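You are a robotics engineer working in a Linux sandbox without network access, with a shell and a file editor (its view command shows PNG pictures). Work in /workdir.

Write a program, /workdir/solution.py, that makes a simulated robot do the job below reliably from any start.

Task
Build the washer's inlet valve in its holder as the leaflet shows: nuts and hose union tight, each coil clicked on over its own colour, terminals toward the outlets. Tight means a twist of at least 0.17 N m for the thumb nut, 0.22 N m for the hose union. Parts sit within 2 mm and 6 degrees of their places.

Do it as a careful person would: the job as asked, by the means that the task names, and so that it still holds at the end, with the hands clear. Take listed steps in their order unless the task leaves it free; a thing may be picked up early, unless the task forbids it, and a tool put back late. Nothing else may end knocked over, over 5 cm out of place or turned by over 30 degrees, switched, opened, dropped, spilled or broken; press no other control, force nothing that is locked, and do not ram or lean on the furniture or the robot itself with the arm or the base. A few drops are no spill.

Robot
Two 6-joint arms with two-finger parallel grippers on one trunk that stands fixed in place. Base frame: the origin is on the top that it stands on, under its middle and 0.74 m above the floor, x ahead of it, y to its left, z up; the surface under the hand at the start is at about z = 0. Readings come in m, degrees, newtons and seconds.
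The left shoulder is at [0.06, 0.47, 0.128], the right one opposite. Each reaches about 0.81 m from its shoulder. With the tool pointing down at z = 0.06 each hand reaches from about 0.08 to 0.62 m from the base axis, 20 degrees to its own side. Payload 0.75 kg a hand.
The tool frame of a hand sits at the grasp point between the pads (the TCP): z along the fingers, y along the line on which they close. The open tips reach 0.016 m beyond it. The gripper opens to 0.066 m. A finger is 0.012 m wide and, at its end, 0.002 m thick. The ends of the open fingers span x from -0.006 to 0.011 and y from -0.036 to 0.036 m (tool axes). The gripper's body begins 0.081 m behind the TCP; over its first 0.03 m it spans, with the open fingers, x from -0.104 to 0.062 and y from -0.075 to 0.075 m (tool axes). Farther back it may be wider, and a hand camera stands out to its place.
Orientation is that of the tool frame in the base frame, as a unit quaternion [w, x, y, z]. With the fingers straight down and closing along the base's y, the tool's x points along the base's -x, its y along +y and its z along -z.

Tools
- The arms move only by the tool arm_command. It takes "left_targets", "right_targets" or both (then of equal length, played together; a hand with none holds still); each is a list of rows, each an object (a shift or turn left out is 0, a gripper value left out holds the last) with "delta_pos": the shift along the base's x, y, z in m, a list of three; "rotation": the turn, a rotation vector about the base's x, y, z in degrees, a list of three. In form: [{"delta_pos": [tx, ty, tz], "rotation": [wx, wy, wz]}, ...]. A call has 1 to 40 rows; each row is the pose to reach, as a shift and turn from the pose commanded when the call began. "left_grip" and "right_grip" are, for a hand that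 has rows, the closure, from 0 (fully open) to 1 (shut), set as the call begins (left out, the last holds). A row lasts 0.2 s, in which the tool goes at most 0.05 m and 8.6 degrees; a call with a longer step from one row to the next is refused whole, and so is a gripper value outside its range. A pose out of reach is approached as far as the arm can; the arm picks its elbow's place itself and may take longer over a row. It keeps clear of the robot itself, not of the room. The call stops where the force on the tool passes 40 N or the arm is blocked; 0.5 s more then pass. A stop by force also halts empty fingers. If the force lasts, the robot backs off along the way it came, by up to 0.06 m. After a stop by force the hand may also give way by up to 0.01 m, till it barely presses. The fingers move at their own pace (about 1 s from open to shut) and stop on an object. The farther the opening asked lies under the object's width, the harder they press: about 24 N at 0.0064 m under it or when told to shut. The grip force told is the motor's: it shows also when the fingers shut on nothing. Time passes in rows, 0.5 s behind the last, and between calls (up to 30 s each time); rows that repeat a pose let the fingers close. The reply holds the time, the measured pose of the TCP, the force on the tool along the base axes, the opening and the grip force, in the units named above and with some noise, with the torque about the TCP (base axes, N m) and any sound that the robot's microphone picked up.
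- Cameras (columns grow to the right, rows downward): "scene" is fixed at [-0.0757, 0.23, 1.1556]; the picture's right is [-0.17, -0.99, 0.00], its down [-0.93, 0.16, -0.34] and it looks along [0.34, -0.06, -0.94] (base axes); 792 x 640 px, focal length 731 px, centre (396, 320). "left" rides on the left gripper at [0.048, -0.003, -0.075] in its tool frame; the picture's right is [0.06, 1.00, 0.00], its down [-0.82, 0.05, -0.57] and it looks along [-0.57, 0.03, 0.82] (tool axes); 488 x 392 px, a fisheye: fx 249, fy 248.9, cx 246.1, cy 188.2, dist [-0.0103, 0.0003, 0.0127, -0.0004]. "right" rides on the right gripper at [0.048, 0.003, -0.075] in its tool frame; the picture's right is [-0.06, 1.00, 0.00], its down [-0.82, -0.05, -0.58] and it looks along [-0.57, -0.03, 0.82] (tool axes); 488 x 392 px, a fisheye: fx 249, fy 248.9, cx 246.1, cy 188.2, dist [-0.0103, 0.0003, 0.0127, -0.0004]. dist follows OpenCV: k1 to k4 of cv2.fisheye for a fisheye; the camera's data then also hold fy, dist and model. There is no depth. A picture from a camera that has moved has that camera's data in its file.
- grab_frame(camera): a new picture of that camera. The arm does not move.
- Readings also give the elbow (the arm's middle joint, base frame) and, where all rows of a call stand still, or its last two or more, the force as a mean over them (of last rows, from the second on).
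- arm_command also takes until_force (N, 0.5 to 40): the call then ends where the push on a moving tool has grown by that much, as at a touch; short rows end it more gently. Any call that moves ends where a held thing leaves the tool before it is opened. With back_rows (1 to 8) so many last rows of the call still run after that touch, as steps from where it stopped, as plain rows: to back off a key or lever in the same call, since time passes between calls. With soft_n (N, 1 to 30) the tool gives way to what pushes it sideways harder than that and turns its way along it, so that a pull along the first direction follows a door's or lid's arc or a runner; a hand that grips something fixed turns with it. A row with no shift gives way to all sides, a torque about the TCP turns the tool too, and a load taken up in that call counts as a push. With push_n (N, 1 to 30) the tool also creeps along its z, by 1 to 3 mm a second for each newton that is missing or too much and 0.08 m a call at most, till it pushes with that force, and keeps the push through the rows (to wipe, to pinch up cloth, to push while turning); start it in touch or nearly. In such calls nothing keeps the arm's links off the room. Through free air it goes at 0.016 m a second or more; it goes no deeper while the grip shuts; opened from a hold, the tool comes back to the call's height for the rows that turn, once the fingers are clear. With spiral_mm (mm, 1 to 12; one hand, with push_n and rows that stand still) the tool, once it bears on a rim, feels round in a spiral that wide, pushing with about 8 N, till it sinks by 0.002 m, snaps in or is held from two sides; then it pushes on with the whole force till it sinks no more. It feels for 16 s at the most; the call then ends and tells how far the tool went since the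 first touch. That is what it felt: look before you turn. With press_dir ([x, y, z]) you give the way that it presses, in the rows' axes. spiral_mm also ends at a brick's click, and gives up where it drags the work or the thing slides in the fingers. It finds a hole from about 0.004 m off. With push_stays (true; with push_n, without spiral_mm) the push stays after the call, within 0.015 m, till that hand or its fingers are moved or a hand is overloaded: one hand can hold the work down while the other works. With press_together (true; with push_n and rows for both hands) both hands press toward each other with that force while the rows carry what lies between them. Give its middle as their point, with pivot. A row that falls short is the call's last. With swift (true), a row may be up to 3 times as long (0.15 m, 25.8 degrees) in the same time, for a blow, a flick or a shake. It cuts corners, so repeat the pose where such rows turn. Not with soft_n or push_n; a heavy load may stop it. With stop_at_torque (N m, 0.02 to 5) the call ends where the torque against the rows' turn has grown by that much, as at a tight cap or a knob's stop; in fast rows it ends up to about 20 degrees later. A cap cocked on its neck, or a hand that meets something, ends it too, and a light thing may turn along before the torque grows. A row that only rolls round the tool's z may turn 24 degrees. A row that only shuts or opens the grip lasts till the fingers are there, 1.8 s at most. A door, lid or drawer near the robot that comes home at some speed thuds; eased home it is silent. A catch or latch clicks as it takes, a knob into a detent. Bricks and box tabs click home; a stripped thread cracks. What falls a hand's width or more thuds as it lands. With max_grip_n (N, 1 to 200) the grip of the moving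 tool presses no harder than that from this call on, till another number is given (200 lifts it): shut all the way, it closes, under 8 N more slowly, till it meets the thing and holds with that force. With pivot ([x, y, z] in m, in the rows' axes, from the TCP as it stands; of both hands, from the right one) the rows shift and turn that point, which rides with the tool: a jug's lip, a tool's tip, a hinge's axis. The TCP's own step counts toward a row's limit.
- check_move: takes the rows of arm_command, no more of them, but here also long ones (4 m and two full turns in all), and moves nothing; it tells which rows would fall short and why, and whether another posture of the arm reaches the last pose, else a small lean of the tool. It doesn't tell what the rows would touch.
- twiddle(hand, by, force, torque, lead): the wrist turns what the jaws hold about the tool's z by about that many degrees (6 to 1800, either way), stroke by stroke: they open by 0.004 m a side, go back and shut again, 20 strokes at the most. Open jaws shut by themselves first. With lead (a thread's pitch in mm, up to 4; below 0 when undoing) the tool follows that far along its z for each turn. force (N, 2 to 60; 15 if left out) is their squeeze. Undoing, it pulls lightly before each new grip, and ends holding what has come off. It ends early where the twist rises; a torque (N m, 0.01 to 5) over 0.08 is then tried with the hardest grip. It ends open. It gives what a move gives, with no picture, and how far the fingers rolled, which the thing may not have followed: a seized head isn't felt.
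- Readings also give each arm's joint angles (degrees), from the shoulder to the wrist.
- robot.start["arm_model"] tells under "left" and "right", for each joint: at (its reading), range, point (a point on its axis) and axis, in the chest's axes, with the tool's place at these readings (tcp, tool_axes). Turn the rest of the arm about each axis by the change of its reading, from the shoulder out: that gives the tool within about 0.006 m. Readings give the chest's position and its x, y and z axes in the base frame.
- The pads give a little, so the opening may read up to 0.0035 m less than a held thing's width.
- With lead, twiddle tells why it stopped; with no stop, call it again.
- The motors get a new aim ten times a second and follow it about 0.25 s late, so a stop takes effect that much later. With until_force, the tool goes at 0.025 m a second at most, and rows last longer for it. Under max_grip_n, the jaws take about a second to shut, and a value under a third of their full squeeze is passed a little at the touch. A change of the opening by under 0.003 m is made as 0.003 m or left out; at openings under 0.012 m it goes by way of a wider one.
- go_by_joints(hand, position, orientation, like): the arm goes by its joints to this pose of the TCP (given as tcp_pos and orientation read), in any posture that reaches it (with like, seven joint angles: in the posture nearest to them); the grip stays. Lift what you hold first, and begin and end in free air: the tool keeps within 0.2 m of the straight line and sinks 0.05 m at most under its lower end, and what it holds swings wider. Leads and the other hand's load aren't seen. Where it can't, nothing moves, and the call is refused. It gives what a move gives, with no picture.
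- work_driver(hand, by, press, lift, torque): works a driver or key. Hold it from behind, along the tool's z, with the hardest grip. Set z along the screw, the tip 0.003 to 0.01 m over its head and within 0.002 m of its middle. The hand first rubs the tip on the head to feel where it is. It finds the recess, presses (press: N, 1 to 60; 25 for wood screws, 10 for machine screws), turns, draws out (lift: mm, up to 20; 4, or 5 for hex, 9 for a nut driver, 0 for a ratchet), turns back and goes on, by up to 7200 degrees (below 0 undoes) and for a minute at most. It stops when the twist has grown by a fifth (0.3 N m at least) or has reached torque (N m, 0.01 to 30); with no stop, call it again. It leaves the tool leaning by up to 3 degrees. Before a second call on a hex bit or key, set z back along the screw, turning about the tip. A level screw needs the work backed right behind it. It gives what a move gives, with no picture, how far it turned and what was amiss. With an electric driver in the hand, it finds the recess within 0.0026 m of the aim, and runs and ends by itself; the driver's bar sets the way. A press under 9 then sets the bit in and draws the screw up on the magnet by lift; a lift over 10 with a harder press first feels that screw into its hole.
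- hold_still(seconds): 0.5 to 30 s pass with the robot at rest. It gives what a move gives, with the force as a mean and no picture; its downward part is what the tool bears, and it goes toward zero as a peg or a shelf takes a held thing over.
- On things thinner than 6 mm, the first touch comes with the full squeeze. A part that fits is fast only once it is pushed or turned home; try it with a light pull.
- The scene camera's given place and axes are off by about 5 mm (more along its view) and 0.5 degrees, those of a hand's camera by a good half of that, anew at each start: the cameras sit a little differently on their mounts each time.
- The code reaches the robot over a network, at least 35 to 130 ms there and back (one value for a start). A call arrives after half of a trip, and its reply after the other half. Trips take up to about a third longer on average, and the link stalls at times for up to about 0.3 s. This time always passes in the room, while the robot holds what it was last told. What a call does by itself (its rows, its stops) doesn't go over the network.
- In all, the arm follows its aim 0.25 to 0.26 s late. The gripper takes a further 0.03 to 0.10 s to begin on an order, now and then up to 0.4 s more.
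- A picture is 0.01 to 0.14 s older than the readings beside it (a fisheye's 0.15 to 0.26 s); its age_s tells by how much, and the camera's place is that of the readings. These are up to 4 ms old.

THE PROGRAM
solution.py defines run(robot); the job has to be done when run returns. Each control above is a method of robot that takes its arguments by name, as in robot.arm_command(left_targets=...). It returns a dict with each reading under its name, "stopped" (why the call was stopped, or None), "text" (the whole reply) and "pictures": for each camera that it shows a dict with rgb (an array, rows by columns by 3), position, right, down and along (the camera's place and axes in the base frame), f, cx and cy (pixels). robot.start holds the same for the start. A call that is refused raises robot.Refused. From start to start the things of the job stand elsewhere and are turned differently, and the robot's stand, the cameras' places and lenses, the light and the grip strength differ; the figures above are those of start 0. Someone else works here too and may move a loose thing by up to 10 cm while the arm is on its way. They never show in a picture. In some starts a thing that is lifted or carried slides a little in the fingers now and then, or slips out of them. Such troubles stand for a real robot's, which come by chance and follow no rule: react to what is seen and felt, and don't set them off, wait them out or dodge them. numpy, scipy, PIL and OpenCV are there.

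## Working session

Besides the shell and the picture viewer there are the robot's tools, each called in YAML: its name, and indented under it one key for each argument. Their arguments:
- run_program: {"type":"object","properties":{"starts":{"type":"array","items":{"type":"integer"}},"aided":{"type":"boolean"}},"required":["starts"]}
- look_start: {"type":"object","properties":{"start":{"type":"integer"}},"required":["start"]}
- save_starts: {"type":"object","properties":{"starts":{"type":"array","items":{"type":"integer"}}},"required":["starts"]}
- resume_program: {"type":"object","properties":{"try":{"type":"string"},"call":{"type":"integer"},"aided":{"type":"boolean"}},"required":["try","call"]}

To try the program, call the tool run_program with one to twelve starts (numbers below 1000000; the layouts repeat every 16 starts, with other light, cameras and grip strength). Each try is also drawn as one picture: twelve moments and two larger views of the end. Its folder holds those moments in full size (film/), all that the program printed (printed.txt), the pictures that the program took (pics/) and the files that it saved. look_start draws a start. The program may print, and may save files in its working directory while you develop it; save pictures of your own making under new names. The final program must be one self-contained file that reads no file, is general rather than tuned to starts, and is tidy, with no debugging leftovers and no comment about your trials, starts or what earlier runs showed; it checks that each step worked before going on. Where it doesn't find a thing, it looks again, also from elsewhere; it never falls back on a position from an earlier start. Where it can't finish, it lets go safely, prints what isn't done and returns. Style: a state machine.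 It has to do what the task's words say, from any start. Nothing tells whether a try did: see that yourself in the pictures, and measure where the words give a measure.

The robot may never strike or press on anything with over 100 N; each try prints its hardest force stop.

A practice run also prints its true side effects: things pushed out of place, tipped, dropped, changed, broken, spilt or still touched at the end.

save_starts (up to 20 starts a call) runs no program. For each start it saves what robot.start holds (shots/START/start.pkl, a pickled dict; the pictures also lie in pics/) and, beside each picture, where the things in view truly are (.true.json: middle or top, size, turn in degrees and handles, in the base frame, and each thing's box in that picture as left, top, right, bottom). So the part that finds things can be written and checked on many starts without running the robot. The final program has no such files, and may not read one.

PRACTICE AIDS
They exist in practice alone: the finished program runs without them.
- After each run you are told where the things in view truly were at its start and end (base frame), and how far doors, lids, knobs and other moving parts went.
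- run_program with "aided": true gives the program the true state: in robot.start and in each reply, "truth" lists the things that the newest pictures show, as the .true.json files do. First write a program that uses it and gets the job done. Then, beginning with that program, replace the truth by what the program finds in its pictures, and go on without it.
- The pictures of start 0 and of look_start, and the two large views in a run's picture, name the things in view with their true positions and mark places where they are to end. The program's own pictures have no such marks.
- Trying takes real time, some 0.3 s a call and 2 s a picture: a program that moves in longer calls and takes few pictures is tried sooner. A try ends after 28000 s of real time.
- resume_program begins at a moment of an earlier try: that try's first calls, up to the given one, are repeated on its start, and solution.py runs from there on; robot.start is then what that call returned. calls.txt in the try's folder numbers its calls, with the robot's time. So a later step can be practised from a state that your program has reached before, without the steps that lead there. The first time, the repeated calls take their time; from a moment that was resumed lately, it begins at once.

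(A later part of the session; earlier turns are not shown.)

```bash
cd /workdir && cat src/a_head.py src/b_shapes.py src/c_view.py src/d_arm.py
```

```text
"""Builds the washer's inlet valve in its holder."""
import copy
import re
from functools import cached_property

import cv2
import numpy as np
from scipy.spatial.transform import Rotation

MM = 1e-3
DEG = np.pi / 180
EX, EY, EZ = np.eye(3)


# ---------------------------------------------------------------- geometry

def turn(vector):
    """Rotation matrix of a rotation vector in radians."""
    return cv2.Rodrigues(np.asarray(vector, float))[0]


def turn_vector(matrix):
    return Rotation.from_matrix(matrix).as_rotvec()


def squared_up(matrix):
    u, _, v = np.linalg.svd(matrix)
    return u @ v


def unit(vector):
    return vector / np.linalg.norm(vector, axis=-1, keepdims=True)


def wrapped(angle, period=2 * np.pi):
    return (angle + period / 2) % period - period / 2


class Pose:
    """A place and its axes; a @ b chains poses, a(points) maps points out of the frame."""

    def __init__(self, p=(0, 0, 0), R=None):
        self.p = np.array(p, float)
        self.R = np.eye(3) if R is None else np.array(R, float)

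    def __matmul__(self, other):
        return Pose(self.p + self.R @ other.p, self.R @ other.R)

    def __call__(self, points):
        return np.asarray(points) @ self.R.T + self.p

    @property
    def inverse(self):
        return Pose(-self.R.T @ self.p, self.R.T)

    @property
    def yaw(self):
        return np.arctan2(self.R[1, 0], self.R[0, 0])

    @property
    def tilt(self):
        return np.arccos(np.clip(self.R[2, 2], -1, 1))

    def moved(self, shift=(0, 0, 0), rotation=(0, 0, 0)):
        """Shifted, and turned about its own origin, along the outer axes."""
        return Pose(self.p + shift, turn(rotation) @ self.R)

    def raised(self, height):
        return Pose(self.p + height * EZ, self.R)

    def way_to(self, other):
        return np.r_[other.p - self.p, turn_vector(other.R @ self.R.T)]


def upright(x, y, z=0.0, yaw=0.0):
    return Pose((x, y, z), turn(yaw * EZ))


# ---------------------------------------------------------------- shapes (given in mm)

class Ring:
    """A level circle that hides nothing, such as the rim of a hole."""

    def __init__(self, radius, z, x=0.0, y=0.0):
        self.radius, self.centre = radius * MM, np.array([x, y, z]) * MM

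    def edges(self, eye, step):
        return circle_points(self.centre, self.radius, EX, EY, step)

    def hides(self, eye, points):
        return np.zeros(len(points), bool)

    def distance(self, points):
        return np.full(len(points), np.inf)


class Box:
    """A block, with its upright edges rounded off by corner; rims names the faces that show level edges."""

    def __init__(self, xs, ys, zs, corner=0.0, rims=(0, 1)):
        self.low, self.high = np.sort(np.array([xs, ys, zs]) * MM, axis=1).T
        self.corner, self.rims = corner * MM, rims

    def edges(self, eye, step):
        (x0, y0, z0), (x1, y1, z1), trim = self.low, self.high, self.corner
        ends = [] if trim else [((x, y, z0), (x, y, z1)) for x in (x0, x1) for y in (y0, y1)]
        for z in np.array([z0, z1])[list(self.rims)]:
            ends += [((x0 + trim, y, z), (x1 - trim, y, z)) for y in (y0, y1)]
            ends += [((x, y0 + trim, z), (x, y1 - trim, z)) for x in (x0, x1)]
        return joined([line_points(np.array(start), np.array(end), step) for start, end in ends])

    def hides(self, eye, points):
        ray = points - eye + 1e-12
        a, b = (self.low + SKIN - eye) / ray, (self.high - SKIN - eye) / ray
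        enter, leave = np.minimum(a, b).max(1), np.maximum(a, b).min(1)
        return (enter < leave) & (enter < 1) & (leave > 0)

    def distance(self, points):
        return signed_distance(np.maximum(self.low - points, points - self.high))


class Rod:
    """A cylinder along z (or along y, at height y then); rims names the ends that show an edge."""

    def __init__(self, radius, span, x=0.0, y=0.0, rims=(0, 1), along_y=False, sides=True):
        self.radius, self.span, self.rims, self.sides = radius * MM, np.array(span) * MM, rims, sides
        self.u, self.v, self.axis = (EX, EZ, EY) if along_y else (EX, EY, EZ)
        self.foot = (x * self.u + y * self.v) * MM

    def edges(self, eye, step):
        found = [circle_points(self.foot + self.span[i] * self.axis, self.radius, self.u, self.v, step)
                 for i in self.rims]
        a, b = (eye - self.foot) @ self.u, (eye - self.foot) @ self.v
        if self.sides and np.hypot(a, b) > 1.5 * self.radius:
            spread = np.arccos(self.radius / np.hypot(a, b))
            for angle in np.arctan2(b, a) + np.array([-spread, spread]):
                side = self.foot + self.radius * (np.cos(angle) * self.u + np.sin(angle) * self.v)
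                found.append(line_points(side + self.span[0] * self.axis, side + self.span[1] * self.axis, step))
        return joined(found)

    def hides(self, eye, points):
        axes = np.array([self.u, self.v, self.axis]).T
        start, ray = (eye - self.foot) @ axes, (points - eye) @ axes + 1e-12
        a, b = (ray[:, :2] ** 2).sum(1), ray[:, :2] @ start[:2]
        root = b * b - a * (start[:2] @ start[:2] - (self.radius - SKIN) ** 2)
        half = np.sqrt(np.maximum(root, 0))
        low, high = (self.span.min() + SKIN - start[2]) / ray[:, 2], (self.span.max() - SKIN - start[2]) / ray[:, 2]
        enter = np.maximum((-b - half) / a, np.minimum(low, high))
        leave = np.minimum((-b + half) / a, np.maximum(low, high))
        return (root > 0) & (enter < leave) & (enter < 1) & (leave > 0)

    def distance(self, points):
        u, v, along = np.array([self.u, self.v, self.axis]) @ (points - self.foot).T
        return signed_distance(np.c_[np.hypot(u, v) - self.radius, np.maximum(self.span[0] - along, along - self.span[1])])


SKIN = 0.05 * MM


def signed_distance(beyond):
    return np.linalg.norm(np.maximum(beyond, 0), axis=1) + np.minimum(beyond.max(1), 0)


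def joined(pairs):
    pairs = list(pairs) + [(np.zeros((0, 3)), np.zeros((0, 3)))]
    return np.vstack([pair[0] for pair in pairs]), np.vstack([pair[1] for pair in pairs])


def line_points(start, end, step):
    count = max(1, int(np.linalg.norm(end - start) / step + 0.377))
    share = (np.arange(count)[:, None] + 0.5) / count
    return start + share * (end - start), np.tile(unit(end - start), (count, 1))


def circle_points(centre, radius, u, v, step):
    count = max(12, int(2 * np.pi * radius / step))
    angle = np.arange(count)[:, None] * 2 * np.pi / count
    return centre + radius * (np.cos(angle) * u + np.sin(angle) * v), np.cos(angle) * v - np.sin(angle) * u


def hidden(shape, eye, points):
    """Which points (in the shape's frame) the shape hides from the eye."""
    mask = np.zeros(len(points), bool)
    for piece in shape:
        mask |= piece.hides(eye, points)
    return mask


# ---------------------------------------------------------------- pictures

def camera_pose(picture):
    return Pose(picture["position"], squared_up(np.array([picture["right"], picture["down"], picture["along"]]).T))


class Lens:
    """Maps between a fisheye's pixels and rays in the camera's frame."""

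    def __init__(self, picture):
        self.focal = np.array([picture["f"], picture["fy"]])
        self.centre = np.array([picture["cx"], picture["cy"]])
        self.dist = [float(k) for k in picture["dist"]]

    def stretch(self, angle):
        k, t = self.dist, angle * angle
        return 1 + t * (k[0] + t * (k[1] + t * (k[2] + t * k[3])))

    def pixels(self, points):
        off = np.hypot(points[..., 0], points[..., 1]) + 1e-12
        angle = np.minimum(np.arctan2(off, points[..., 2]), 1.5)
        return points[..., :2] * (angle * self.stretch(angle) / off)[..., None] * self.focal + self.centre

    def rays(self, pixels):
        flat = (np.asarray(pixels, float) - self.centre) / self.focal
        off = np.linalg.norm(flat, axis=-1, keepdims=True) + 1e-12
        angle = off
        for _ in range(8):
            angle = off / self.stretch(angle)
        return np.concatenate([flat * np.sin(angle) / off, np.cos(angle)], -1)


FINGER = ([(-0.6, 0, 16.5), (7.9, 0, 16.5), (7.9, 1.2, 16.5), (15.5, 23, -28), (15.5, 60, -28), (0, 70, -90),
           (-40, 0, -110), (-26.5, 6, -56), (-7, 0.3, -2)],
          [(27.5, 5.5, -46), (29.5, 21, -49), (27, 26, -56), (0, 50, -90), (0, 5.5, -90)])     # outlines, in mm


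class View:
    """A picture of a hand's camera, with the arm's readings at that time."""

    def __init__(self, picture, arm):
        self.arm, self.joints, self.opening = arm, arm.joints, arm.opening
        self.lens, self.rgb = Lens(picture), picture["rgb"]
        self.place()

    def place(self):
        """Works out where the camera truly was, by the arm's present calibration."""
        self.tool = self.arm.chain.pose(self.joints)
        self.pose = self.tool @ self.arm.mount
        self.__dict__.pop("clear", None)

    @cached_property
    def image(self):
        return cv2.GaussianBlur(self.rgb.astype(np.float32), (0, 0), 0.6)

    @cached_property
    def clear(self):
        """1 where neither a finger nor the lens's rim hides the scene."""
        mask = np.zeros(self.rgb.shape[:2], np.uint8)
        cv2.circle(mask, tuple(int(c) for c in self.lens.centre), int(1.04 * self.lens.focal[0]), 1, -1)
        for outline in FINGER:
            corners = np.array(outline) * MM + (0, self.opening / 2, 0)
            points = np.vstack([line_points(a, b, 3 * MM)[0] for a, b in zip(corners, np.roll(corners, -1, 0))])
            for side in (-1, 1):
                pixels = self.lens.pixels(self.arm.mount.inverse(points * (1, side, 1)))
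                cv2.fillPoly(mask, [pixels.round().astype(np.int32)], 0)
        return cv2.erode(mask, np.ones((7, 7)), borderValue=0).astype(np.float32)

    def pixels(self, points):
        return self.lens.pixels((np.asarray(points) - self.pose.p) @ self.pose.R)


def sample(image, pixels, how=cv2.INTER_LINEAR):
    """An image's values at a table of pixels (rows by columns by 2)."""
    return cv2.remap(image, pixels.astype(np.float32), None, how)


# ---------------------------------------------------------------- arms

class Trouble(Exception):
    """A step did not work out."""


class OutOfReach(Trouble):
    pass


POINTING_DOWN = np.diag([-1.0, 1.0, -1.0])


def hand_axes(yaw, pitch=0.0):
    """Fingers down with the camera looking along the heading yaw; pitch swings the tips that way."""
    return turn(yaw * EZ) @ turn(-pitch * EY) @ POINTING_DOWN


def heading_and_lean(axes):
    swing = np.cross(-EZ, axes[:, 2])
    lean = swing / np.sinc(np.arccos(np.clip(-axes[2, 2], -1, 1)) / np.pi)
    return Pose(R=turn(-lean) @ axes @ POINTING_DOWN).yaw, lean


def as_row(way):
    return {"delta_pos": way[:3].tolist(), "rotation": np.degrees(way[3:]).tolist()}


class Chain:
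    """The kinematics of an arm's six moving joints."""

    def __init__(self, model, chest):
        self.used = [i for i, (low, high) in enumerate(model["range"]) if high > low]
        self.start = np.radians(model["at"])[self.used]
        self.limits = np.radians(model["range"])[self.used]
        self.points = chest(np.array(model["point"])[self.used])
        self.axes = unit(np.array(model["axis"], float)[self.used]) @ chest.R.T
        self.tool = chest @ Pose(model["tcp"], squared_up(np.array(model["tool_axes"]).T))
        self.screw = np.sign(self.axes[5] @ self.tool.R[:, 2])      # the way in which the last joint drives a screw in
        self.points[5], self.axes[5] = self.tool.p, self.screw * self.tool.R[:, 2]

    def corrected(self, offsets, shift, lean):
        """The same arm with its joints reading low by offsets, and its foot shifted and leaning."""
        shoulder = Pose(self.points[1])
        foot = shoulder.moved(shift, lean) @ shoulder.inverse
        other = copy.copy(self)
        other.start, other.points = self.start - offsets, foot(self.points)
        other.axes, other.tool = self.axes @ foot.R.T, foot @ self.tool
        return other

    def links(self, joints):
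        moved, points, axes = Pose(), [], []
        for point, axis, angle in zip(self.points, self.axes, joints - self.start):
            points.append(moved(point))
            axes.append(moved.R @ axis)
            rotation = turn(axis * angle)
            moved = moved @ Pose(point - rotation @ point, rotation)
        return moved @ self.tool, np.array(points), np.array(axes)

    def pose(self, joints):
        return self.links(joints)[0]

    def jacobian(self, joints, held=Pose()):
        tool, points, axes = self.links(joints)
        pose = tool @ held
        return pose, np.vstack([np.cross(axes, pose.p - points).T, axes.T])

    def solve(self, goal, joints):
        for _ in range(25):
            pose, jacobian = self.jacobian(joints)
            way = pose.way_to(goal)
            if np.abs(way).max() < 1e-6:
                return joints
            step = np.linalg.solve(jacobian.T @ jacobian + 1e-7 * np.eye(6), jacobian.T @ way)
            joints = joints + step * min(1, 0.3 / np.abs(step).max())
        raise OutOfReach("a pose is out of reach")


class Arm:
    """One arm. Poses are true ones: the joints' offsets and friction are allowed for here."""

    BAND = np.array([0.22, 0.62, 0.36, 0.28, 0.33, 0.28]) * DEG     # lead at which friction lets a joint go
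    SAG = np.array([[0, 1.85, 1.2, 2, 2, 0], [0, 1, 0, 0, 0, 0]]) * DEG     # per metre of the hand's and elbow's lever
    WIDEST = 0.066
    ELBOW = np.array([20, 165]) * DEG

    def __init__(self, robot, side):
        start = robot.start
        self.robot, self.side = robot, side
        chest = Pose(start["chest position"], np.array(start["chest axes"]).T)
        self.chain = self.told = Chain(start["arm_model"][side], chest)
        self.shoulder = self.told.points[1]
        self.wrist = self.told.tool.inverse(self.told.points[4]) * EZ       # in the tool's frame
        straight = np.r_[self.told.start[:2], self.ELBOW[0], self.told.start[3:]]
        self.stretch = np.linalg.norm(self.told.pose(straight)(self.wrist) - self.shoulder)
        self.clicked = False
        self.read(start)
        self.mount = self.told_mount = self.pose.inverse @ camera_pose(start["pictures"][side])
        self.resync()
        self.aim = self.told.solve(Pose(self.told.pose(self.aim).p, POINTING_DOWN), self.aim)

    def read(self, reply):
        """Takes the joint angles that agree best with all of the readings."""
        joints = np.radians(reply[self.side + "_joint angles"])[self.chain.used]
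        w, x, y, z = reply[self.side + "_orientation"]
        told = Pose(reply[self.side + "_tcp_pos"], Rotation.from_quat([x, y, z, w]).as_matrix())
        pose, jacobian = self.told.jacobian(joints)
        weights = np.repeat([1 / (0.06 * MM), 1 / (0.06 * DEG)], 3)
        system = np.vstack([jacobian * weights[:, None], np.eye(6) / (0.035 * DEG)])
        self.joints = joints + np.linalg.lstsq(system, np.r_[pose.way_to(told) * weights, np.zeros(6)], rcond=None)[0]
        self.opening, self.force = reply[self.side + "_opening"], np.array(reply[self.side + "_wrist_force"])
        self.clicked |= bool(re.search("heard:.*(snap|click)", reply["text"]))
        self.reply = reply

    def resync(self):
        """Takes the commanded pose to be the one that holds the arm where it is."""
        self.extra = np.zeros(6)            # what the joints need hereabouts besides their sag
        self.aim = self.resting(self.joints)

    def resting(self, joints):
        """The aim at which the arm rests at these readings, with no load on its friction."""
        tool, points, axes = self.told.links(joints)
        hand, elbow = ((np.cross(weight - points, EZ) * axes).sum(1) for weight in (tool(-0.1 * EZ), points[2]))
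        return joints + hand * self.SAG[0] + elbow * self.SAG[1] + np.clip(self.extra, -1.6 * DEG, 1.6 * DEG)

    @property
    def pose(self):
        return self.chain.pose(self.joints)

    def azimuth(self, point):
        return np.arctan2(point[1] - self.shoulder[1], point[0] - self.shoulder[0])

    def radius(self, point):
        return np.hypot(*(point[:2] - self.shoulder[:2]))

    def view(self):
        """A picture of the hand's camera, taken once the arm has come to rest."""
        self.wait()
        return View(self.robot.grab_frame(camera=self.side)["pictures"][self.side], self)

    def grip(self, opening):
        """Brings the fingers to an opening, or onto what lies between them."""
        self.send([self.aim] * 2, opening)

    def relax(self, opening=None):
        """Stops pushing, and only then opens."""
        self.send(list(np.linspace(self.aim, self.resting(self.joints), 4)[1:]))
        if opening:
            self.grip(opening)

    def wait(self, seconds=0.5):
        self.read(self.robot.hold_still(seconds=seconds))

    def send(self, aims, opening=None, **options):
        """Plays these joint aims as rows; tells whether they ran to their end."""
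        for first in range(0, len(aims), 40):
            commanded = self.told.pose(self.aim)
            ways = [commanded.way_to(self.told.pose(aim)) for aim in aims[first:first + 40]]
            options[self.side + "_targets"] = [as_row(way) for way in ways]
            if opening is not None:
                options[self.side + "_grip"] = float(np.clip(1 - opening / self.WIDEST, 0, 1))
            self.read(self.robot.arm_command(**options))
            self.aim = aims[first + len(ways) - 1]
            if self.reply["stopped"] or "out of reach" in self.reply["text"]:
                self.resync()
                return False
        return True

    def polar(self, pose):
        heading, lean = heading_and_lean(pose.R)
        azimuth = self.azimuth(pose.p)
        return np.r_[self.radius(pose.p), azimuth, pose.p[2], wrapped(heading - azimuth), turn(-azimuth * EZ) @ lean]

    def unpolar(self, values):
        radius, azimuth, z, heading = values[:4]
        swing = turn(azimuth * EZ)
        place = np.r_[(self.shoulder + radius * swing[:, 0])[:2], z]
        return Pose(place, swing @ turn(values[4:]) @ hand_axes(heading))

    def plan(self, goals, pace=0.035):
        """Joint readings, one a row, on a way round the shoulder through these poses."""
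        joints, last, path = self.joints, self.pose, []
        for goal in goals:
            a, b = self.polar(last), self.polar(goal)
            length = np.linalg.norm([b[0] - a[0], max(a[0], b[0]) * (b[1] - a[1]), b[2] - a[2]])
            swing = abs(b[1] - a[1] + b[3] - a[3]) + np.linalg.norm(b[4:] - a[4:]) + 0.5 * abs(b[1] - a[1])
            count = int(max(length / pace, swing / (6.5 * DEG))) + 1
            for share in np.arange(1, count + 1) / count:
                joints = self.chain.solve(self.unpolar(a + share * (b - a)), joints)
                path.append(joints)
            path += [joints] * (goal is not goals[-1])      # a pause keeps the arm from cutting the corner
            last = goal
        if not self.allows(np.array(path), DEG):
            raise OutOfReach("a pose is beyond the joints' range")

    def posture(self, pose):
        """The joint readings at a pose, or None where it is out of reach."""
        joints = self.chain.start
        if np.linalg.norm(pose(self.wrist) - self.shoulder) > self.stretch:
            return None
        a, b = self.polar(self.chain.pose(joints)), self.polar(pose)
        try:
            for share in (0.5, 1):
                joints = self.chain.solve(self.unpolar(a + share * (b - a)), joints)
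        except OutOfReach:
            return None
        return joints if self.allows(joints, 6 * DEG) else None

    def way_up(self, pose, height):
        """Poses from this one up to a height: straight up as far as the arm reaches, then drawing in."""
        place, way = self.polar(pose), []
        for z in np.linspace(place[2], max(height, place[2]), 7)[1:]:
            below, place = place, np.r_[place[:2], z, place[3:]]
            for _ in range(int((z - below[2]) / (3 * MM))):
                if self.posture(self.unpolar(place)) is None:
                    place[0] += 3 * MM * np.sign(0.4 - place[0])
            if place[0] != below[0] and not way:
                way.append(below)
        return [self.unpolar(values) for values in way + [place]]

    def allows(self, joints, margin):
        low, high = self.chain.limits.T.copy()
        low[2], high[2] = self.ELBOW
        return bool(((joints > low + margin) & (joints < high - margin)).all())

    def clear_rows(self, aims):
        """Asks the robot how many of these aims the arm can follow without meeting the robot itself."""
        commanded = self.told.pose(self.aim)
        rows = [as_row(commanded.way_to(self.told.pose(aim))) for aim in aims]
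        short = re.search(r"fall short: rows? (\d+)", self.robot.check_move(**{self.side + "_targets": rows})["text"])
        return int(short[1]) - 2 if short else len(aims)

    def move(self, *goals, pace=0.035, opening=None, free=True):
        """Goes through these poses. free tells that nothing is touched, so that the arm can learn from its miss."""
        path = self.plan(goals, pace)
        before = path[-2] if len(path) > 1 else self.joints
        path = np.vstack([path[:-1], before + np.outer([0.6, 0.88, 1], path[-1] - before)])
        recent = path - np.vstack([np.tile(self.joints, (4, 1)), path])[:len(path)]
        way = np.clip(recent / (0.15 * DEG), -1, 1)
        self.extra *= np.exp(-np.linalg.norm((path[-1] - self.joints)[:5]) / (25 * DEG))
        aims = [self.resting(joints) + lead for joints, lead in zip(path, way * self.BAND)]
        if not self.send(aims + [aims[-1], self.resting(path[-1])], opening):
            raise Trouble("the %s arm was stopped: %s" % (self.side, self.reply["stopped"] or "out of reach"))
        if free:
            short = (path[-1] - self.joints) * (np.abs(way[-1]) > 0.9)
            self.extra, self.aim = self.extra + 0.6 * short, self.aim - 0.2 * short

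    def rolled(self, to, pace):
        """Aims that turn the last joint alone to an angle, which counts the way that drives a screw in."""
        goal = np.r_[self.aim[:5], self.chain.screw * to]
        return list(np.linspace(self.aim, goal, int(abs(goal[5] - self.aim[5]) / pace) + 2)[1:])

    def roll_range(self):
        """The angles between which the hand can roll where it is."""
        ends = []
        for end in (-160 * DEG, 160 * DEG):
            aims = [self.aim] + self.rolled(end, 10 * DEG)
            ends.append(self.chain.screw * aims[max(self.clear_rows(aims[1:]), 0)][5])
        return ends

    def nudge(self, change):
        """Shifts some joints by a little, while friction keeps the others where they are."""
        before, way = self.joints, np.sign(change)
        rest = self.resting(before + change)
        self.send([rest + way * self.BAND / 2] * 2 + [rest])
        short = way * (before + change - self.joints)
        stuck = way * (self.joints - before) < 0.025 * DEG
        self.extra += way * np.where(stuck, np.maximum(0.5 * short, 0) + 0.07 * DEG, 0.5 * short)

    def dipped(self, joints, depth):
        """The joint readings at which the shoulder alone has lowered the hand by depth."""
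        return joints - depth / self.chain.jacobian(joints)[1][2, 1] * np.eye(6)[1]

    def dip(self, depth):
        """Lowers the hand by the shoulder alone, so that the other joints keep their places; it presses but lightly."""
        goal = self.dipped(self.joints, depth)
        way, more = np.sign(goal - self.joints), 0
        while True:
            short = way @ (goal - self.joints)
            peak = self.resting(goal) + way * (self.BAND + more)
            self.send([peak - way * short * share for share in (0.6, 0.3, 0, 0)] + [peak - way * self.BAND])
            short = way @ (goal - self.joints)
            more += min(short, 0.4 * DEG)
            if short < 0.12 * DEG or more > 1.1 * DEG:
                break
        if short < 0.12 * DEG:
            self.extra += way * more

    def push(self, pose, force):
        """Presses the tool down on a pose, harder and harder, till something clicks or it bears that force."""
        for lead in np.arange(pose.p[2] - self.pose.p[2] + 4 * MM, 2 * MM * force, 3 * MM):
            aim = self.resting(self.chain.solve(pose.raised(-lead), self.joints))
            if not self.send([aim] * 2) or self.clicked or self.force[2] > force:
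                break
        self.relax()

    def settle(self, goal, held=Pose(), side=0.3 * MM, height=1.0 * MM, tilt=0.6 * DEG, yaw=0.8 * DEG, tries=40):
        """Nudges till the frame held (in the tool's) lies that near the goal; tells whether it does."""
        tolerance = np.array([side, side, height, tilt, tilt, yaw])
        for attempt in range(tries):
            pose, jacobian = self.chain.jacobian(self.joints, held)
            error = pose.way_to(goal) / tolerance
            if max(np.hypot(*error[:2]), abs(error[2]), np.hypot(*error[3:5]), abs(error[5])) < 1:
                self.tries = attempt  # DEV
                return True
            self.nudge(fewest_joints(jacobian / tolerance[:, None], error))
        self.tries = tries  # DEV
        return False


def fewest_joints(jacobian, error):
    """A small joint change that brings a scaled error well under one, moving as few joints as it can."""
    def best(chosen):
        part = jacobian[:, chosen]
        change = np.zeros(6)
        change[chosen] = np.linalg.solve(part.T @ part + np.eye(len(chosen)) / (2 * DEG) ** 2, part.T @ error)
        return np.linalg.norm(error - jacobian @ change), change

    chosen = list(range(6))
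    while len(chosen) > 1:
        fewer = min(([j for j in chosen if j != drop] for drop in chosen), key=lambda rest: best(rest)[0])
        if best(fewer)[0] > 0.75:
            break
        chosen = fewer
    return best(chosen)[1]
```

```bash
cd /workdir && cat src/e_calib.py src/f_kinds.py src/g_see.py
```

```text
# ---------------------------------------------------------------- calibration on the table's texture

CELL = 0.7 * MM
PATCH = 20


def table_colour(views):
    """The table fills most of the views, so its colour is their usual one."""
    return np.median(np.vstack([view.image[::4, ::4][view.clear[::4, ::4] > 0] for view in views]), 0)


def table_mask(view):
    """1 at the pixels that show the bare table, in light or shade."""
    red, green, blue = np.moveaxis(np.log((view.image + 3) / view.arm.table_colour), 2, 0)
    tint = np.log(view.arm.table_colour[2] / view.arm.table_colour[0])
    bare = (blue - red > -0.55 * tint) & (blue - red < 0.6) & (blue - green < 0.35) & (blue - green > -0.15) & (blue > -0.8)
    return bare.astype(np.float32)


class TableMap:
    """The table's fine texture in a view, as seen from straight above on a grid that all views share."""

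    SIZE = 640

    def __init__(self, view):
        middle = view.pose.p + 0.3 * view.pose.p[2] * view.pose.R[:, 2]
        self.corner = np.round(middle[:2] / CELL).astype(int) - self.SIZE // 2
        x, y = np.meshgrid(*(CELL * (self.corner[:, None] + np.arange(self.SIZE))), indexing="ij")
        points = np.stack([x, y, 0 * x], -1)
        pixels = view.pixels(points)
        bare = cv2.erode(table_mask(view), np.ones((7, 7))) * view.clear
        sharp = ((points - view.pose.p) ** 2).sum(2) < 0.45 * view.pose.p[2]
        valid = ((sample(bare, pixels) > 0.99) & sharp).astype(np.float32)
        shade = sample(np.log(view.image.sum(2) + 1), pixels) * valid
        fine, coarse = (cv2.GaussianBlur(shade, (0, 0), s) / (cv2.GaussianBlur(valid, (0, 0), s) + 1e-6)
                        for s in (1.2, 5))
        self.texture = (fine - coarse) * valid
        self.cover = cv2.blur(valid, (2 * PATCH + 1,) * 2) > 0.97

    def covers(self, cell, margin):
        i, j = cell - self.corner
        return min(i, j) >= margin and max(i, j) < self.SIZE - margin and self.cover[i, j]

    def patch(self, cell, half):
        i, j = cell - self.corner
        return self.texture[i - half:i + half + 1, j - half:j + half + 1]


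def peak_offset(before, at, after):
    return 0.5 * (before - after) / np.minimum(before - 2 * at + after, -1e-9)


def match_table(views, search):
    """Pairs of views, and their pairs of rays, that show the same spot of the table."""
    maps, pairs, rays = [TableMap(view) for view in views], [], []
    low, high = np.min([m.corner for m in maps], 0), np.max([m.corner for m in maps], 0) + TableMap.SIZE
    for cell in np.stack(np.meshgrid(*map(np.arange, low, high, (30, 30))), -1).reshape(-1, 2):
        seen = [k for k, m in enumerate(maps) if m.covers(cell, PATCH + search)]
        if len(seen) < 2:
            continue
        spot = np.r_[cell * CELL, 0]
        a = min(seen, key=lambda k: np.linalg.norm(views[k].pose.p - spot))
        for b in seen:
            if b == a:
                continue
            score = cv2.matchTemplate(maps[b].patch(cell, PATCH + search), maps[a].patch(cell, PATCH),
                                      cv2.TM_CCOEFF_NORMED)
            i, j = np.unravel_index(score.argmax(), score.shape)
            if score[i, j] > 0.55 and 0 < min(i, j) and max(i, j) < 2 * search:
                shift = [i + peak_offset(*score[i - 1:i + 2, j]), j + peak_offset(*score[i, j - 1:j + 2]), search]
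                pairs.append((a, b))
                rays.append((views[a].pose.inverse(spot), views[b].pose.inverse(spot + (np.array(shift) - search) * CELL)))
    return np.array(pairs), unit(np.array(rays).reshape(-1, 2, 3))


def match_equations(poses, pairs, rays, scale):
    """Normal equations for small moves of the cameras that bring matched rays together, and the misses in pixels."""
    places, axes = np.array([pose.p for pose in poses]), np.array([pose.R for pose in poses])

    def misses(moves):
        p = [places[pairs[:, k]] + moves[6 * k:6 * k + 3] for k in (0, 1)]
        R = [(turn(moves[6 * k + 3:6 * k + 6]) @ axes)[pairs[:, k]] for k in (0, 1)]
        ray = np.einsum("nij,nj->ni", R[0], rays[:, 0])
        spots = p[0] - ray * (p[0][:, 2:] / ray[:, 2:])
        return 250 * (unit(np.einsum("nji,nj->ni", R[1], spots - p[1])) - rays[:, 1])

    miss = misses(np.zeros(12))
    slopes = np.stack([(misses(1e-6 * e) - miss) / 1e-6 for e in np.eye(12)], -1)
    jacobian = np.zeros((len(pairs), 3, len(poses), 6))
    for k in (0, 1):
        jacobian[np.arange(len(pairs)), :, pairs[:, k]] = slopes[..., 6 * k:6 * k + 6]
    jacobian, size = jacobian.reshape(miss.size, -1), np.linalg.norm(miss, axis=1)
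    weighted = jacobian.T / np.repeat(0.3 ** 2 * (1 + (size / scale) ** 2), 3)
    return weighted @ jacobian, weighted @ miss.ravel(), size


ARM_ERRORS = np.r_[[2 * DEG] * 6, [2 * MM] * 3, [0.3 * DEG] * 2, [3 * MM] * 3, [0.3 * DEG] * 3]
READING_ERRORS = np.repeat([0.15 * MM, 0.05 * DEG], 3)


def with_errors(arm, errors):
    """The chain and the camera's mount under errors of the joints, of the foot and of the mount."""
    chain = arm.told.corrected(errors[:6], errors[6:9], np.r_[errors[9:11], 0])
    return chain, arm.told_mount.moved(errors[11:14], errors[14:])


def calibrate(arms, views):
    """Corrects the arms' chains and mounts so that all views agree; returns each arm's count of good matches."""
    for arm in arms:
        arm.table_colour = table_colour([view for view in views if view.arm is arm])
    count = len(ARM_ERRORS)
    owner = np.array([arms.index(view.arm) for view in views])
    spread = np.r_[np.tile(ARM_ERRORS, len(arms)), np.tile(READING_ERRORS, len(views))]
    values = np.zeros(len(spread))
    errors, wobble = values[:count * len(arms)].reshape(-1, count), values[count * len(arms):].reshape(-1, 6)

    def cameras(change):
        settings = [with_errors(arm, own + change) for arm, own in zip(arms, errors)]
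        return [settings[k][0].pose(view.joints) @ settings[k][1] for view, k in zip(views, owner)]

    for search, noise in ((48, 1.5), (10, 0.7), (4, 0.4)):
        pairs, rays = match_table(views, search)
        if len(pairs) < 30:
            return [0] * len(arms)
        poses = cameras(0)
        effect = np.zeros((len(views), 6, len(arms), count))
        for column, change in enumerate(1e-6 * np.eye(count)):
            effect[np.arange(len(views)), :, owner, column] = [a.way_to(b) / 1e-6 for a, b in zip(poses, cameras(change))]
        effect = np.hstack([effect.reshape(wobble.size, -1), np.eye(wobble.size)])
        for scale in np.geomspace(search / 2, noise, 10):
            poses = [pose.moved(way[:3], way[3:]) for pose, way in zip(cameras(0), wobble)]
            normal, pull, size = match_equations(poses, pairs, rays, scale)
            values -= np.linalg.solve(effect.T @ normal @ effect + np.diag(spread ** -2),
                                      effect.T @ pull + values / spread ** 2)
        for arm, own in zip(arms, errors):
            arm.chain, arm.mount = with_errors(arm, own)
        for view in views:
            view.place()
    calibrate.info = errors, wobble, size  # DEV
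    return [int(((size < 1) & (owner[pairs] == k).all(1)).sum()) for k in range(len(arms))]


# ---------------------------------------------------------------- the things of the job

class Kind:
    """A kind of thing: its shape, the heights of its telling edges, and spots (mm) that show its colour."""

    def __init__(self, name, shape, levels, spots, period=0, step=1.5):
        self.name, self.shape, self.levels = name, shape, np.array(levels) * MM
        self.spots = np.array(spots, float) * MM
        self.period = period * DEG          # the turn after which it looks the same; 0 if round
        self.step = step * MM

    def edges(self, eye):
        """Points on the edges that it shows to the eye, and the edges' directions there."""
        points, ways = joined(piece.edges(eye, self.step) for piece in self.shape)
        shown = ~hidden(self.shape, eye, points)
        return points[shown], ways[shown]

    @cached_property
    def outline(self):
        """Points all over its edges."""
        return joined(piece.edges(EZ, 4 * MM) for piece in self.shape)[0]

    def alike(self, pose):
        """The poses in which it looks as in this one."""
        return [pose @ upright(0, 0, 0, yaw) for yaw in np.arange(0, 359 * DEG, self.period or 15 * DEG)]

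    @cached_property
    def radius(self):
        return np.hypot(*self.outline[:, :2].T).max()

    @cached_property
    def height(self):
        return self.outline[:, 2].max()


def spots_round(radius, z):
    return [(radius * np.cos(a), radius * np.sin(a), z) for a in np.arange(8) * np.pi / 4]


BORES = (-40, 0, 40)
STUDS = (-80, 80)
INLET = 62

HOLDER = Kind("holder", [Box((-118, 118), (-73, 73), (0, 11.8)), Box((-20, 20), (-71, -61), (11.8, 22))]
              + [Ring(3, 12, x, y) for x in (-100, 100) for y in (-60, 60)]
              + [Box((s * 97.7, s * 108), (-45, 15), (11.8, 24.8), rims=(1,)) for s in (-1, 1)]
              + [Box((s * 64, s * 94.7), (-15 + t * 21.5, -15 + t * 30), (11.8, 24.8), rims=(1,))
                 for s in (-1, 1) for t in (-1, 1)],
              (11.8, 24.8), [(x, y, 12) for x in (-40, 0, 40) for y in (-30, 0, 30, 55)], 360, 4)
BODY = Kind("body", [Box((-94, 94), (-18, 18), (0, 23.8), 2), Box((-16, 16), (18, 77.7), (0, 17), 2),
                     Rod(13, (17, 45.1), 0, INLET, rims=(1,)), Ring(9.3, 45.1, 0, INLET)]
            + [piece for x in BORES for piece in (
                Ring(12.1, 23.8, x), Rod(6.6, (-25.5, -18), x, 8.5, rims=(0,), along_y=True),
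                Rod(5.6, (-40, -25.5), x, 8.5, rims=(0,), along_y=True))]
            + [piece for x in STUDS for piece in (
                Box((x - 12, x + 12), (-12, 12), (23.8, 27.8), rims=(1,)), Rod(3, (27.8, 47.3), x, rims=(1,)))],
            (23.8, 45.1), [(x, y, 24) for x in (-60, -20, 20, 60) for y in (-12, 12)], 360, 2.5)
DIAPHRAGM = Kind("diaphragm", [Rod(11.5, (0, 3)), Rod(6, (3, 15.7), rims=(1,)), Ring(4, 15.7)],
                 (3, 15.7), spots_round(9.5, 3))
RACK = Kind("rack", [Box((-85, 85), (-20, 20), (0, 14))], (14,), [(x, 13, 14) for x in (-45, 0, 45)], 180, 4)
STAND = Kind("stand", [Box((s * 54, s * 66), (-24.5, 24.5), (0, 14)) for s in (-1, 1)], (14,), [], 180, 4)
PLUNGER = Kind("plunger", [Rod(3.5, (0, 29.7))], (29.7,), [(0, 0, 29.7)], step=0.6)
TUBE = Kind("guide tube", [Rod(11.5, (0, 4.5), rims=()), Rod(15, (4.5, 8.4)), Rod(8.65, (8.4, 41), rims=(1,))],
            (8.4, 41), spots_round(4, 42))
PLATE = Kind("clamp plate", [Box((-92.5, 92.5), (-16, 16), (0, 4), 5)] + [Ring(9.6, 4, x) for x in BORES]
             + [Ring(4, 4, x) for x in STUDS], (4,), [(x, y, 4) for x in (-60, -20, 20, 60) for y in (-9, 9)], 180, 2.5)
NUT = Kind("thumb nut", [Rod(7.6, (0, 4), rims=()), Rod(11, (4, 13.8)), Ring(3, 13.8)], (13.8,), spots_round(7, 14))
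STRAINER = Kind("strainer", [Rod(8.6, (0, 13), rims=(0,)), Rod(12, (13, 15.3)), Rod(6, (15.3, 27), rims=(1,)),
                             Ring(3.6, 27)], (15.3, 27), spots_round(9.5, 15.3))
SEAL = Kind("seal", [Rod(11.9, (0.9, 4.8)), Ring(6.9, 4.8)], (4.8,), spots_round(9.5, 5))
UNION = Kind("hose union", [Rod(17.5, (0, 19)), Rod(8.5, (19, 42.3), rims=(1,)), Ring(6.6, 42.3)],
             (19, 42.3), spots_round(14, 19))
COIL = Kind("coil", [Box((-15, 15), (-15, 15), (0, 26), 4), Ring(9.1, 26), Box((-9, 9), (-23, -15), (4, 17))],
            (17, 26), spots_round(12, 26), 360)


class Thing:
    def __init__(self, kind, pose, support=1.0):
        self.kind, self.pose, self.support = kind, pose, support

    def hides(self, eye, points):
        inward = self.pose.inverse
        return hidden(self.kind.shape, inward(eye), inward(points))

    def distance(self, points):
        points = self.pose.inverse(points)
        return np.min([piece.distance(points) for piece in self.kind.shape], 0)

    def neighbours(self, things):
        return [other for other in things if other is not self
                and np.linalg.norm(other.pose.p - self.pose.p) < other.kind.radius + self.kind.radius + 0.05]

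    @property
    def top(self):
        return self.pose.p[2] + self.kind.height


# ---------------------------------------------------------------- finding things by their edges

def in_sight(view, points, blockers=()):
    """The points' pixels, and which of them nothing is known to hide."""
    pixels = view.pixels(points)
    shown = sample(view.clear, pixels[None])[0] > 0.99
    for thing in blockers:
        shown &= ~thing.hides(view.pose.p, points)
    return pixels, shown


def nearest_edges(view, pixels, normals, reach):
    """How many pixels along each normal the likeliest edge lies, and how sure an edge it is (0 to 1)."""
    steps = np.arange(-reach - 1.5, reach + 1.51, 0.5)
    lines = pixels[:, None] + steps[:, None] * normals[:, None]
    along = normals[:, None, ::-1] * (1, -1)
    profile = sum(sample(view.image, lines + k * along, cv2.INTER_CUBIC) for k in (-1, 0, 1)) / 3
    slope = np.linalg.norm(profile[:, 2:] - profile[:, :-2], axis=2)
    before, at, after = slope[:, :-2], slope[:, 1:-1], slope[:, 2:]
    merit = np.sqrt(at) * (at >= before) * (at > after) * np.exp(-0.85 * (steps[2:-2] / reach) ** 2)
    best = np.arange(len(pixels)), merit.argmax(1)
    contrast = at[best] * (merit[best] > 0) / (profile[:, 2:-2].mean(2)[best] + 60)
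    offsets = steps[2:-2][best[1]] + 0.5 * np.clip(peak_offset(before[best], at[best], after[best]), -1, 1)
    return offsets, np.clip(contrast / 0.14, 0, 1) ** 2


FLAT = np.array([10 * MM, 10 * MM, 0.2 * MM, 0.1 * DEG, 0.1 * DEG, 10 * DEG])


def fit(kind, pose, views, spread=FLAT, reaches=(4, 3, 2, 1.5, 1.5), blockers=(), axes=np.eye(3)):
    """The thing near this pose whose edges lie best on those in the views; spread (along axes) holds it back."""
    if not kind.period:
        spread = np.r_[spread[:5], 0.1 * DEG]
    both = np.kron(np.eye(2), axes)
    stiffness, guess, support = both @ np.diag(spread ** -2.0) @ both.T, pose, 0.0
    for reach in reaches:
        normal, pull, found, sought = stiffness.copy(), stiffness @ pose.way_to(guess), 0.0, 0
        for view in views:
            points, ways = kind.edges(pose.inverse(view.pose.p))
            points, ways = pose(points), ways @ pose.R.T
            pixels, shown = in_sight(view, points, blockers)
            if shown.sum() < 6:
                continue
            points, ways, pixels = points[shown], ways[shown], pixels[shown]
            slopes = np.stack([view.pixels(points + 1e-5 * axis) - pixels for axis in np.eye(3)], 1) / 1e-5
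            along = np.einsum("nk,nkc->nc", ways, slopes)
            normals = unit(along[:, ::-1] * (1, -1) + 1e-9)
            offsets, sure = nearest_edges(view, pixels, normals, reach)
            shift = np.einsum("nkc,nc->nk", slopes, normals)
            jacobian = np.hstack([shift, np.cross(points - pose.p, shift)])
            share = np.minimum(np.linalg.norm(along, axis=1) * kind.step / 3, 1)
            weights = share * sure / (1 + (offsets / (0.3 * reach + 0.2)) ** 2) ** 2
            normal += jacobian.T @ (jacobian * weights[:, None])
            pull += jacobian.T @ (weights * offsets)
            found, sought = found + (share * sure * np.exp(-offsets ** 2)).sum(), sought + share.sum()
        way = np.linalg.solve(normal, pull)
        pose, support = pose.moved(way[:3], way[3:]), found / (sought + 5)
    return Thing(kind, pose, support)


def best_fit(kind, poses, views, spread=FLAT, **options):
    """The best of the fits that begin at each of these poses."""
    return max((fit(kind, pose, views, spread, **options) for pose in poses), key=lambda thing: thing.support)


def colour_of(thing, views, spots=None, blockers=()):
    """The usual colour at a thing's spots, in shares of the table's."""
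    points = thing.pose(thing.kind.spots if spots is None else spots)
    colours = [np.zeros((0, 3))]
    for view in views:
        pixels, shown = in_sight(view, points, [thing, *blockers])
        colours.append(sample(view.image, pixels[None])[0][shown] / view.arm.table_colour)
    colours = np.vstack(colours)
    return np.median(colours, 0) if len(colours) else np.ones(3)


class EdgeMaps:
    """Level edges on which the views agree, as maps of a part of the table, one for each height asked for."""

    CELL = 1.25 * MM
    NEAR = 0.24         # how far from a camera's foot its picture is used

    def __init__(self, views, low, high):
        self.views, self.low, self.maps = views, np.array(low), {}
        self.size = np.ceil((np.array(high) - low) / self.CELL).astype(int)

    def at(self, height):
        """Edges as complex numbers whose angle is twice that of their normals."""
        level = round(height / MM)
        if level not in self.maps:
            total, weight = np.zeros(self.size, np.complex64), np.full(self.size, 1e-3, np.float32)
            for view in self.views:
                middle = (view.pose.p[:2] + 0.05 * view.pose.R[:2, 2] - self.low) / self.CELL
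                first, last = (np.clip(middle + s * self.NEAR / self.CELL, 0, self.size).astype(int) for s in (-1, 1))
                if (last - first).min() < 8:
                    continue
                x, y = np.meshgrid(*(self.low[k] + self.CELL * np.arange(first[k], last[k]) for k in (0, 1)), indexing="ij")
                points = np.stack([x, y, 0 * x + level * MM], -1)
                pixels = view.pixels(points)
                shade = np.log(sample(view.image, pixels) + 25)
                gx, gy = (cv2.Sobel(shade, -1, k, 1 - k, scale=1 / 8) for k in (0, 1))
                edges = ((gx + 1j * gy) ** 2).sum(2) / ((gx * gx + gy * gy).sum(2) + 0.07 ** 2)
                drop, squared = view.pose.p[2] - level * MM, ((points - view.pose.p) ** 2).sum(2)
                trust = sample(view.clear, pixels) * (0.15 * drop / np.maximum(squared, 0.15 * drop)) ** 2
                window = np.s_[first[0]:last[0], first[1]:last[1]]
                total[window] += trust * edges
                weight[window] += trust
            self.maps[level] = total / (weight + 0.05)
        return self.maps[level]

    def candidates(self, kind, z, count):
        """The likeliest poses of a kind of thing that stands at height z, each with its score."""
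        pooled = 2 if kind.radius > 50 * MM else 1
        cell = pooled * self.CELL
        half = int(kind.radius / cell) + 2
        points, ways = kind.edges(EZ)
        layers = []
        for level in kind.levels:
            chosen = (np.abs(points[:, 2] - level) < 0.6 * MM) & (ways[:, 2] == 0)
            parts = [cv2.blur(part(self.at(z + level)).copy(), (2 * pooled - 1,) * 2)[::pooled, ::pooled].copy()
                     for part in (np.real, np.imag)]
            layers.append((points[chosen, :2] @ (1, 1j), ways[chosen, :2] @ (1j, -1), parts))
        best, best_yaw = np.zeros((2,) + layers[0][2][0].shape, np.float32)
        for yaw in np.arange(0, kind.period or 1e-9, min(2 * cell / kind.radius, 10 * DEG)):
            score = 0
            for places, normals, parts in layers:
                places, pattern = places * np.exp(1j * yaw) / cell, np.zeros((2 * half + 1,) * 2, np.complex64)
                cells = tuple(np.round(part).astype(int) + half for part in (places.real, places.imag))
                np.add.at(pattern, cells, (normals * np.exp(1j * yaw)) ** 2)
                score += sum(cv2.filter2D(edges, -1, part.copy(), borderType=cv2.BORDER_CONSTANT)
                             for edges, part in zip(parts, (pattern.real, pattern.imag)))
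            best_yaw[score > best] = yaw
            best = np.maximum(best, score)
        found, total = [], sum(len(layer[0]) for layer in layers)
        for _ in range(count):
            i, j = np.unravel_index(best.argmax(), best.shape)
            found.append((best[i, j] / total, upright(*(self.low + cell * np.array([i, j])), z, best_yaw[i, j])))
            cv2.circle(best, (int(j), int(i)), int(12 * MM / cell), -1, -1)
        return found


def best_views(kind, pose, views, count=6):
    """The views that show a thing there largest and most fully."""
    def merit(view):
        return in_sight(view, pose(kind.outline))[1].mean() ** 2 / np.linalg.norm(view.pose.p - pose.p) ** 2

    return sorted(views, key=merit, reverse=True)[:count]
```

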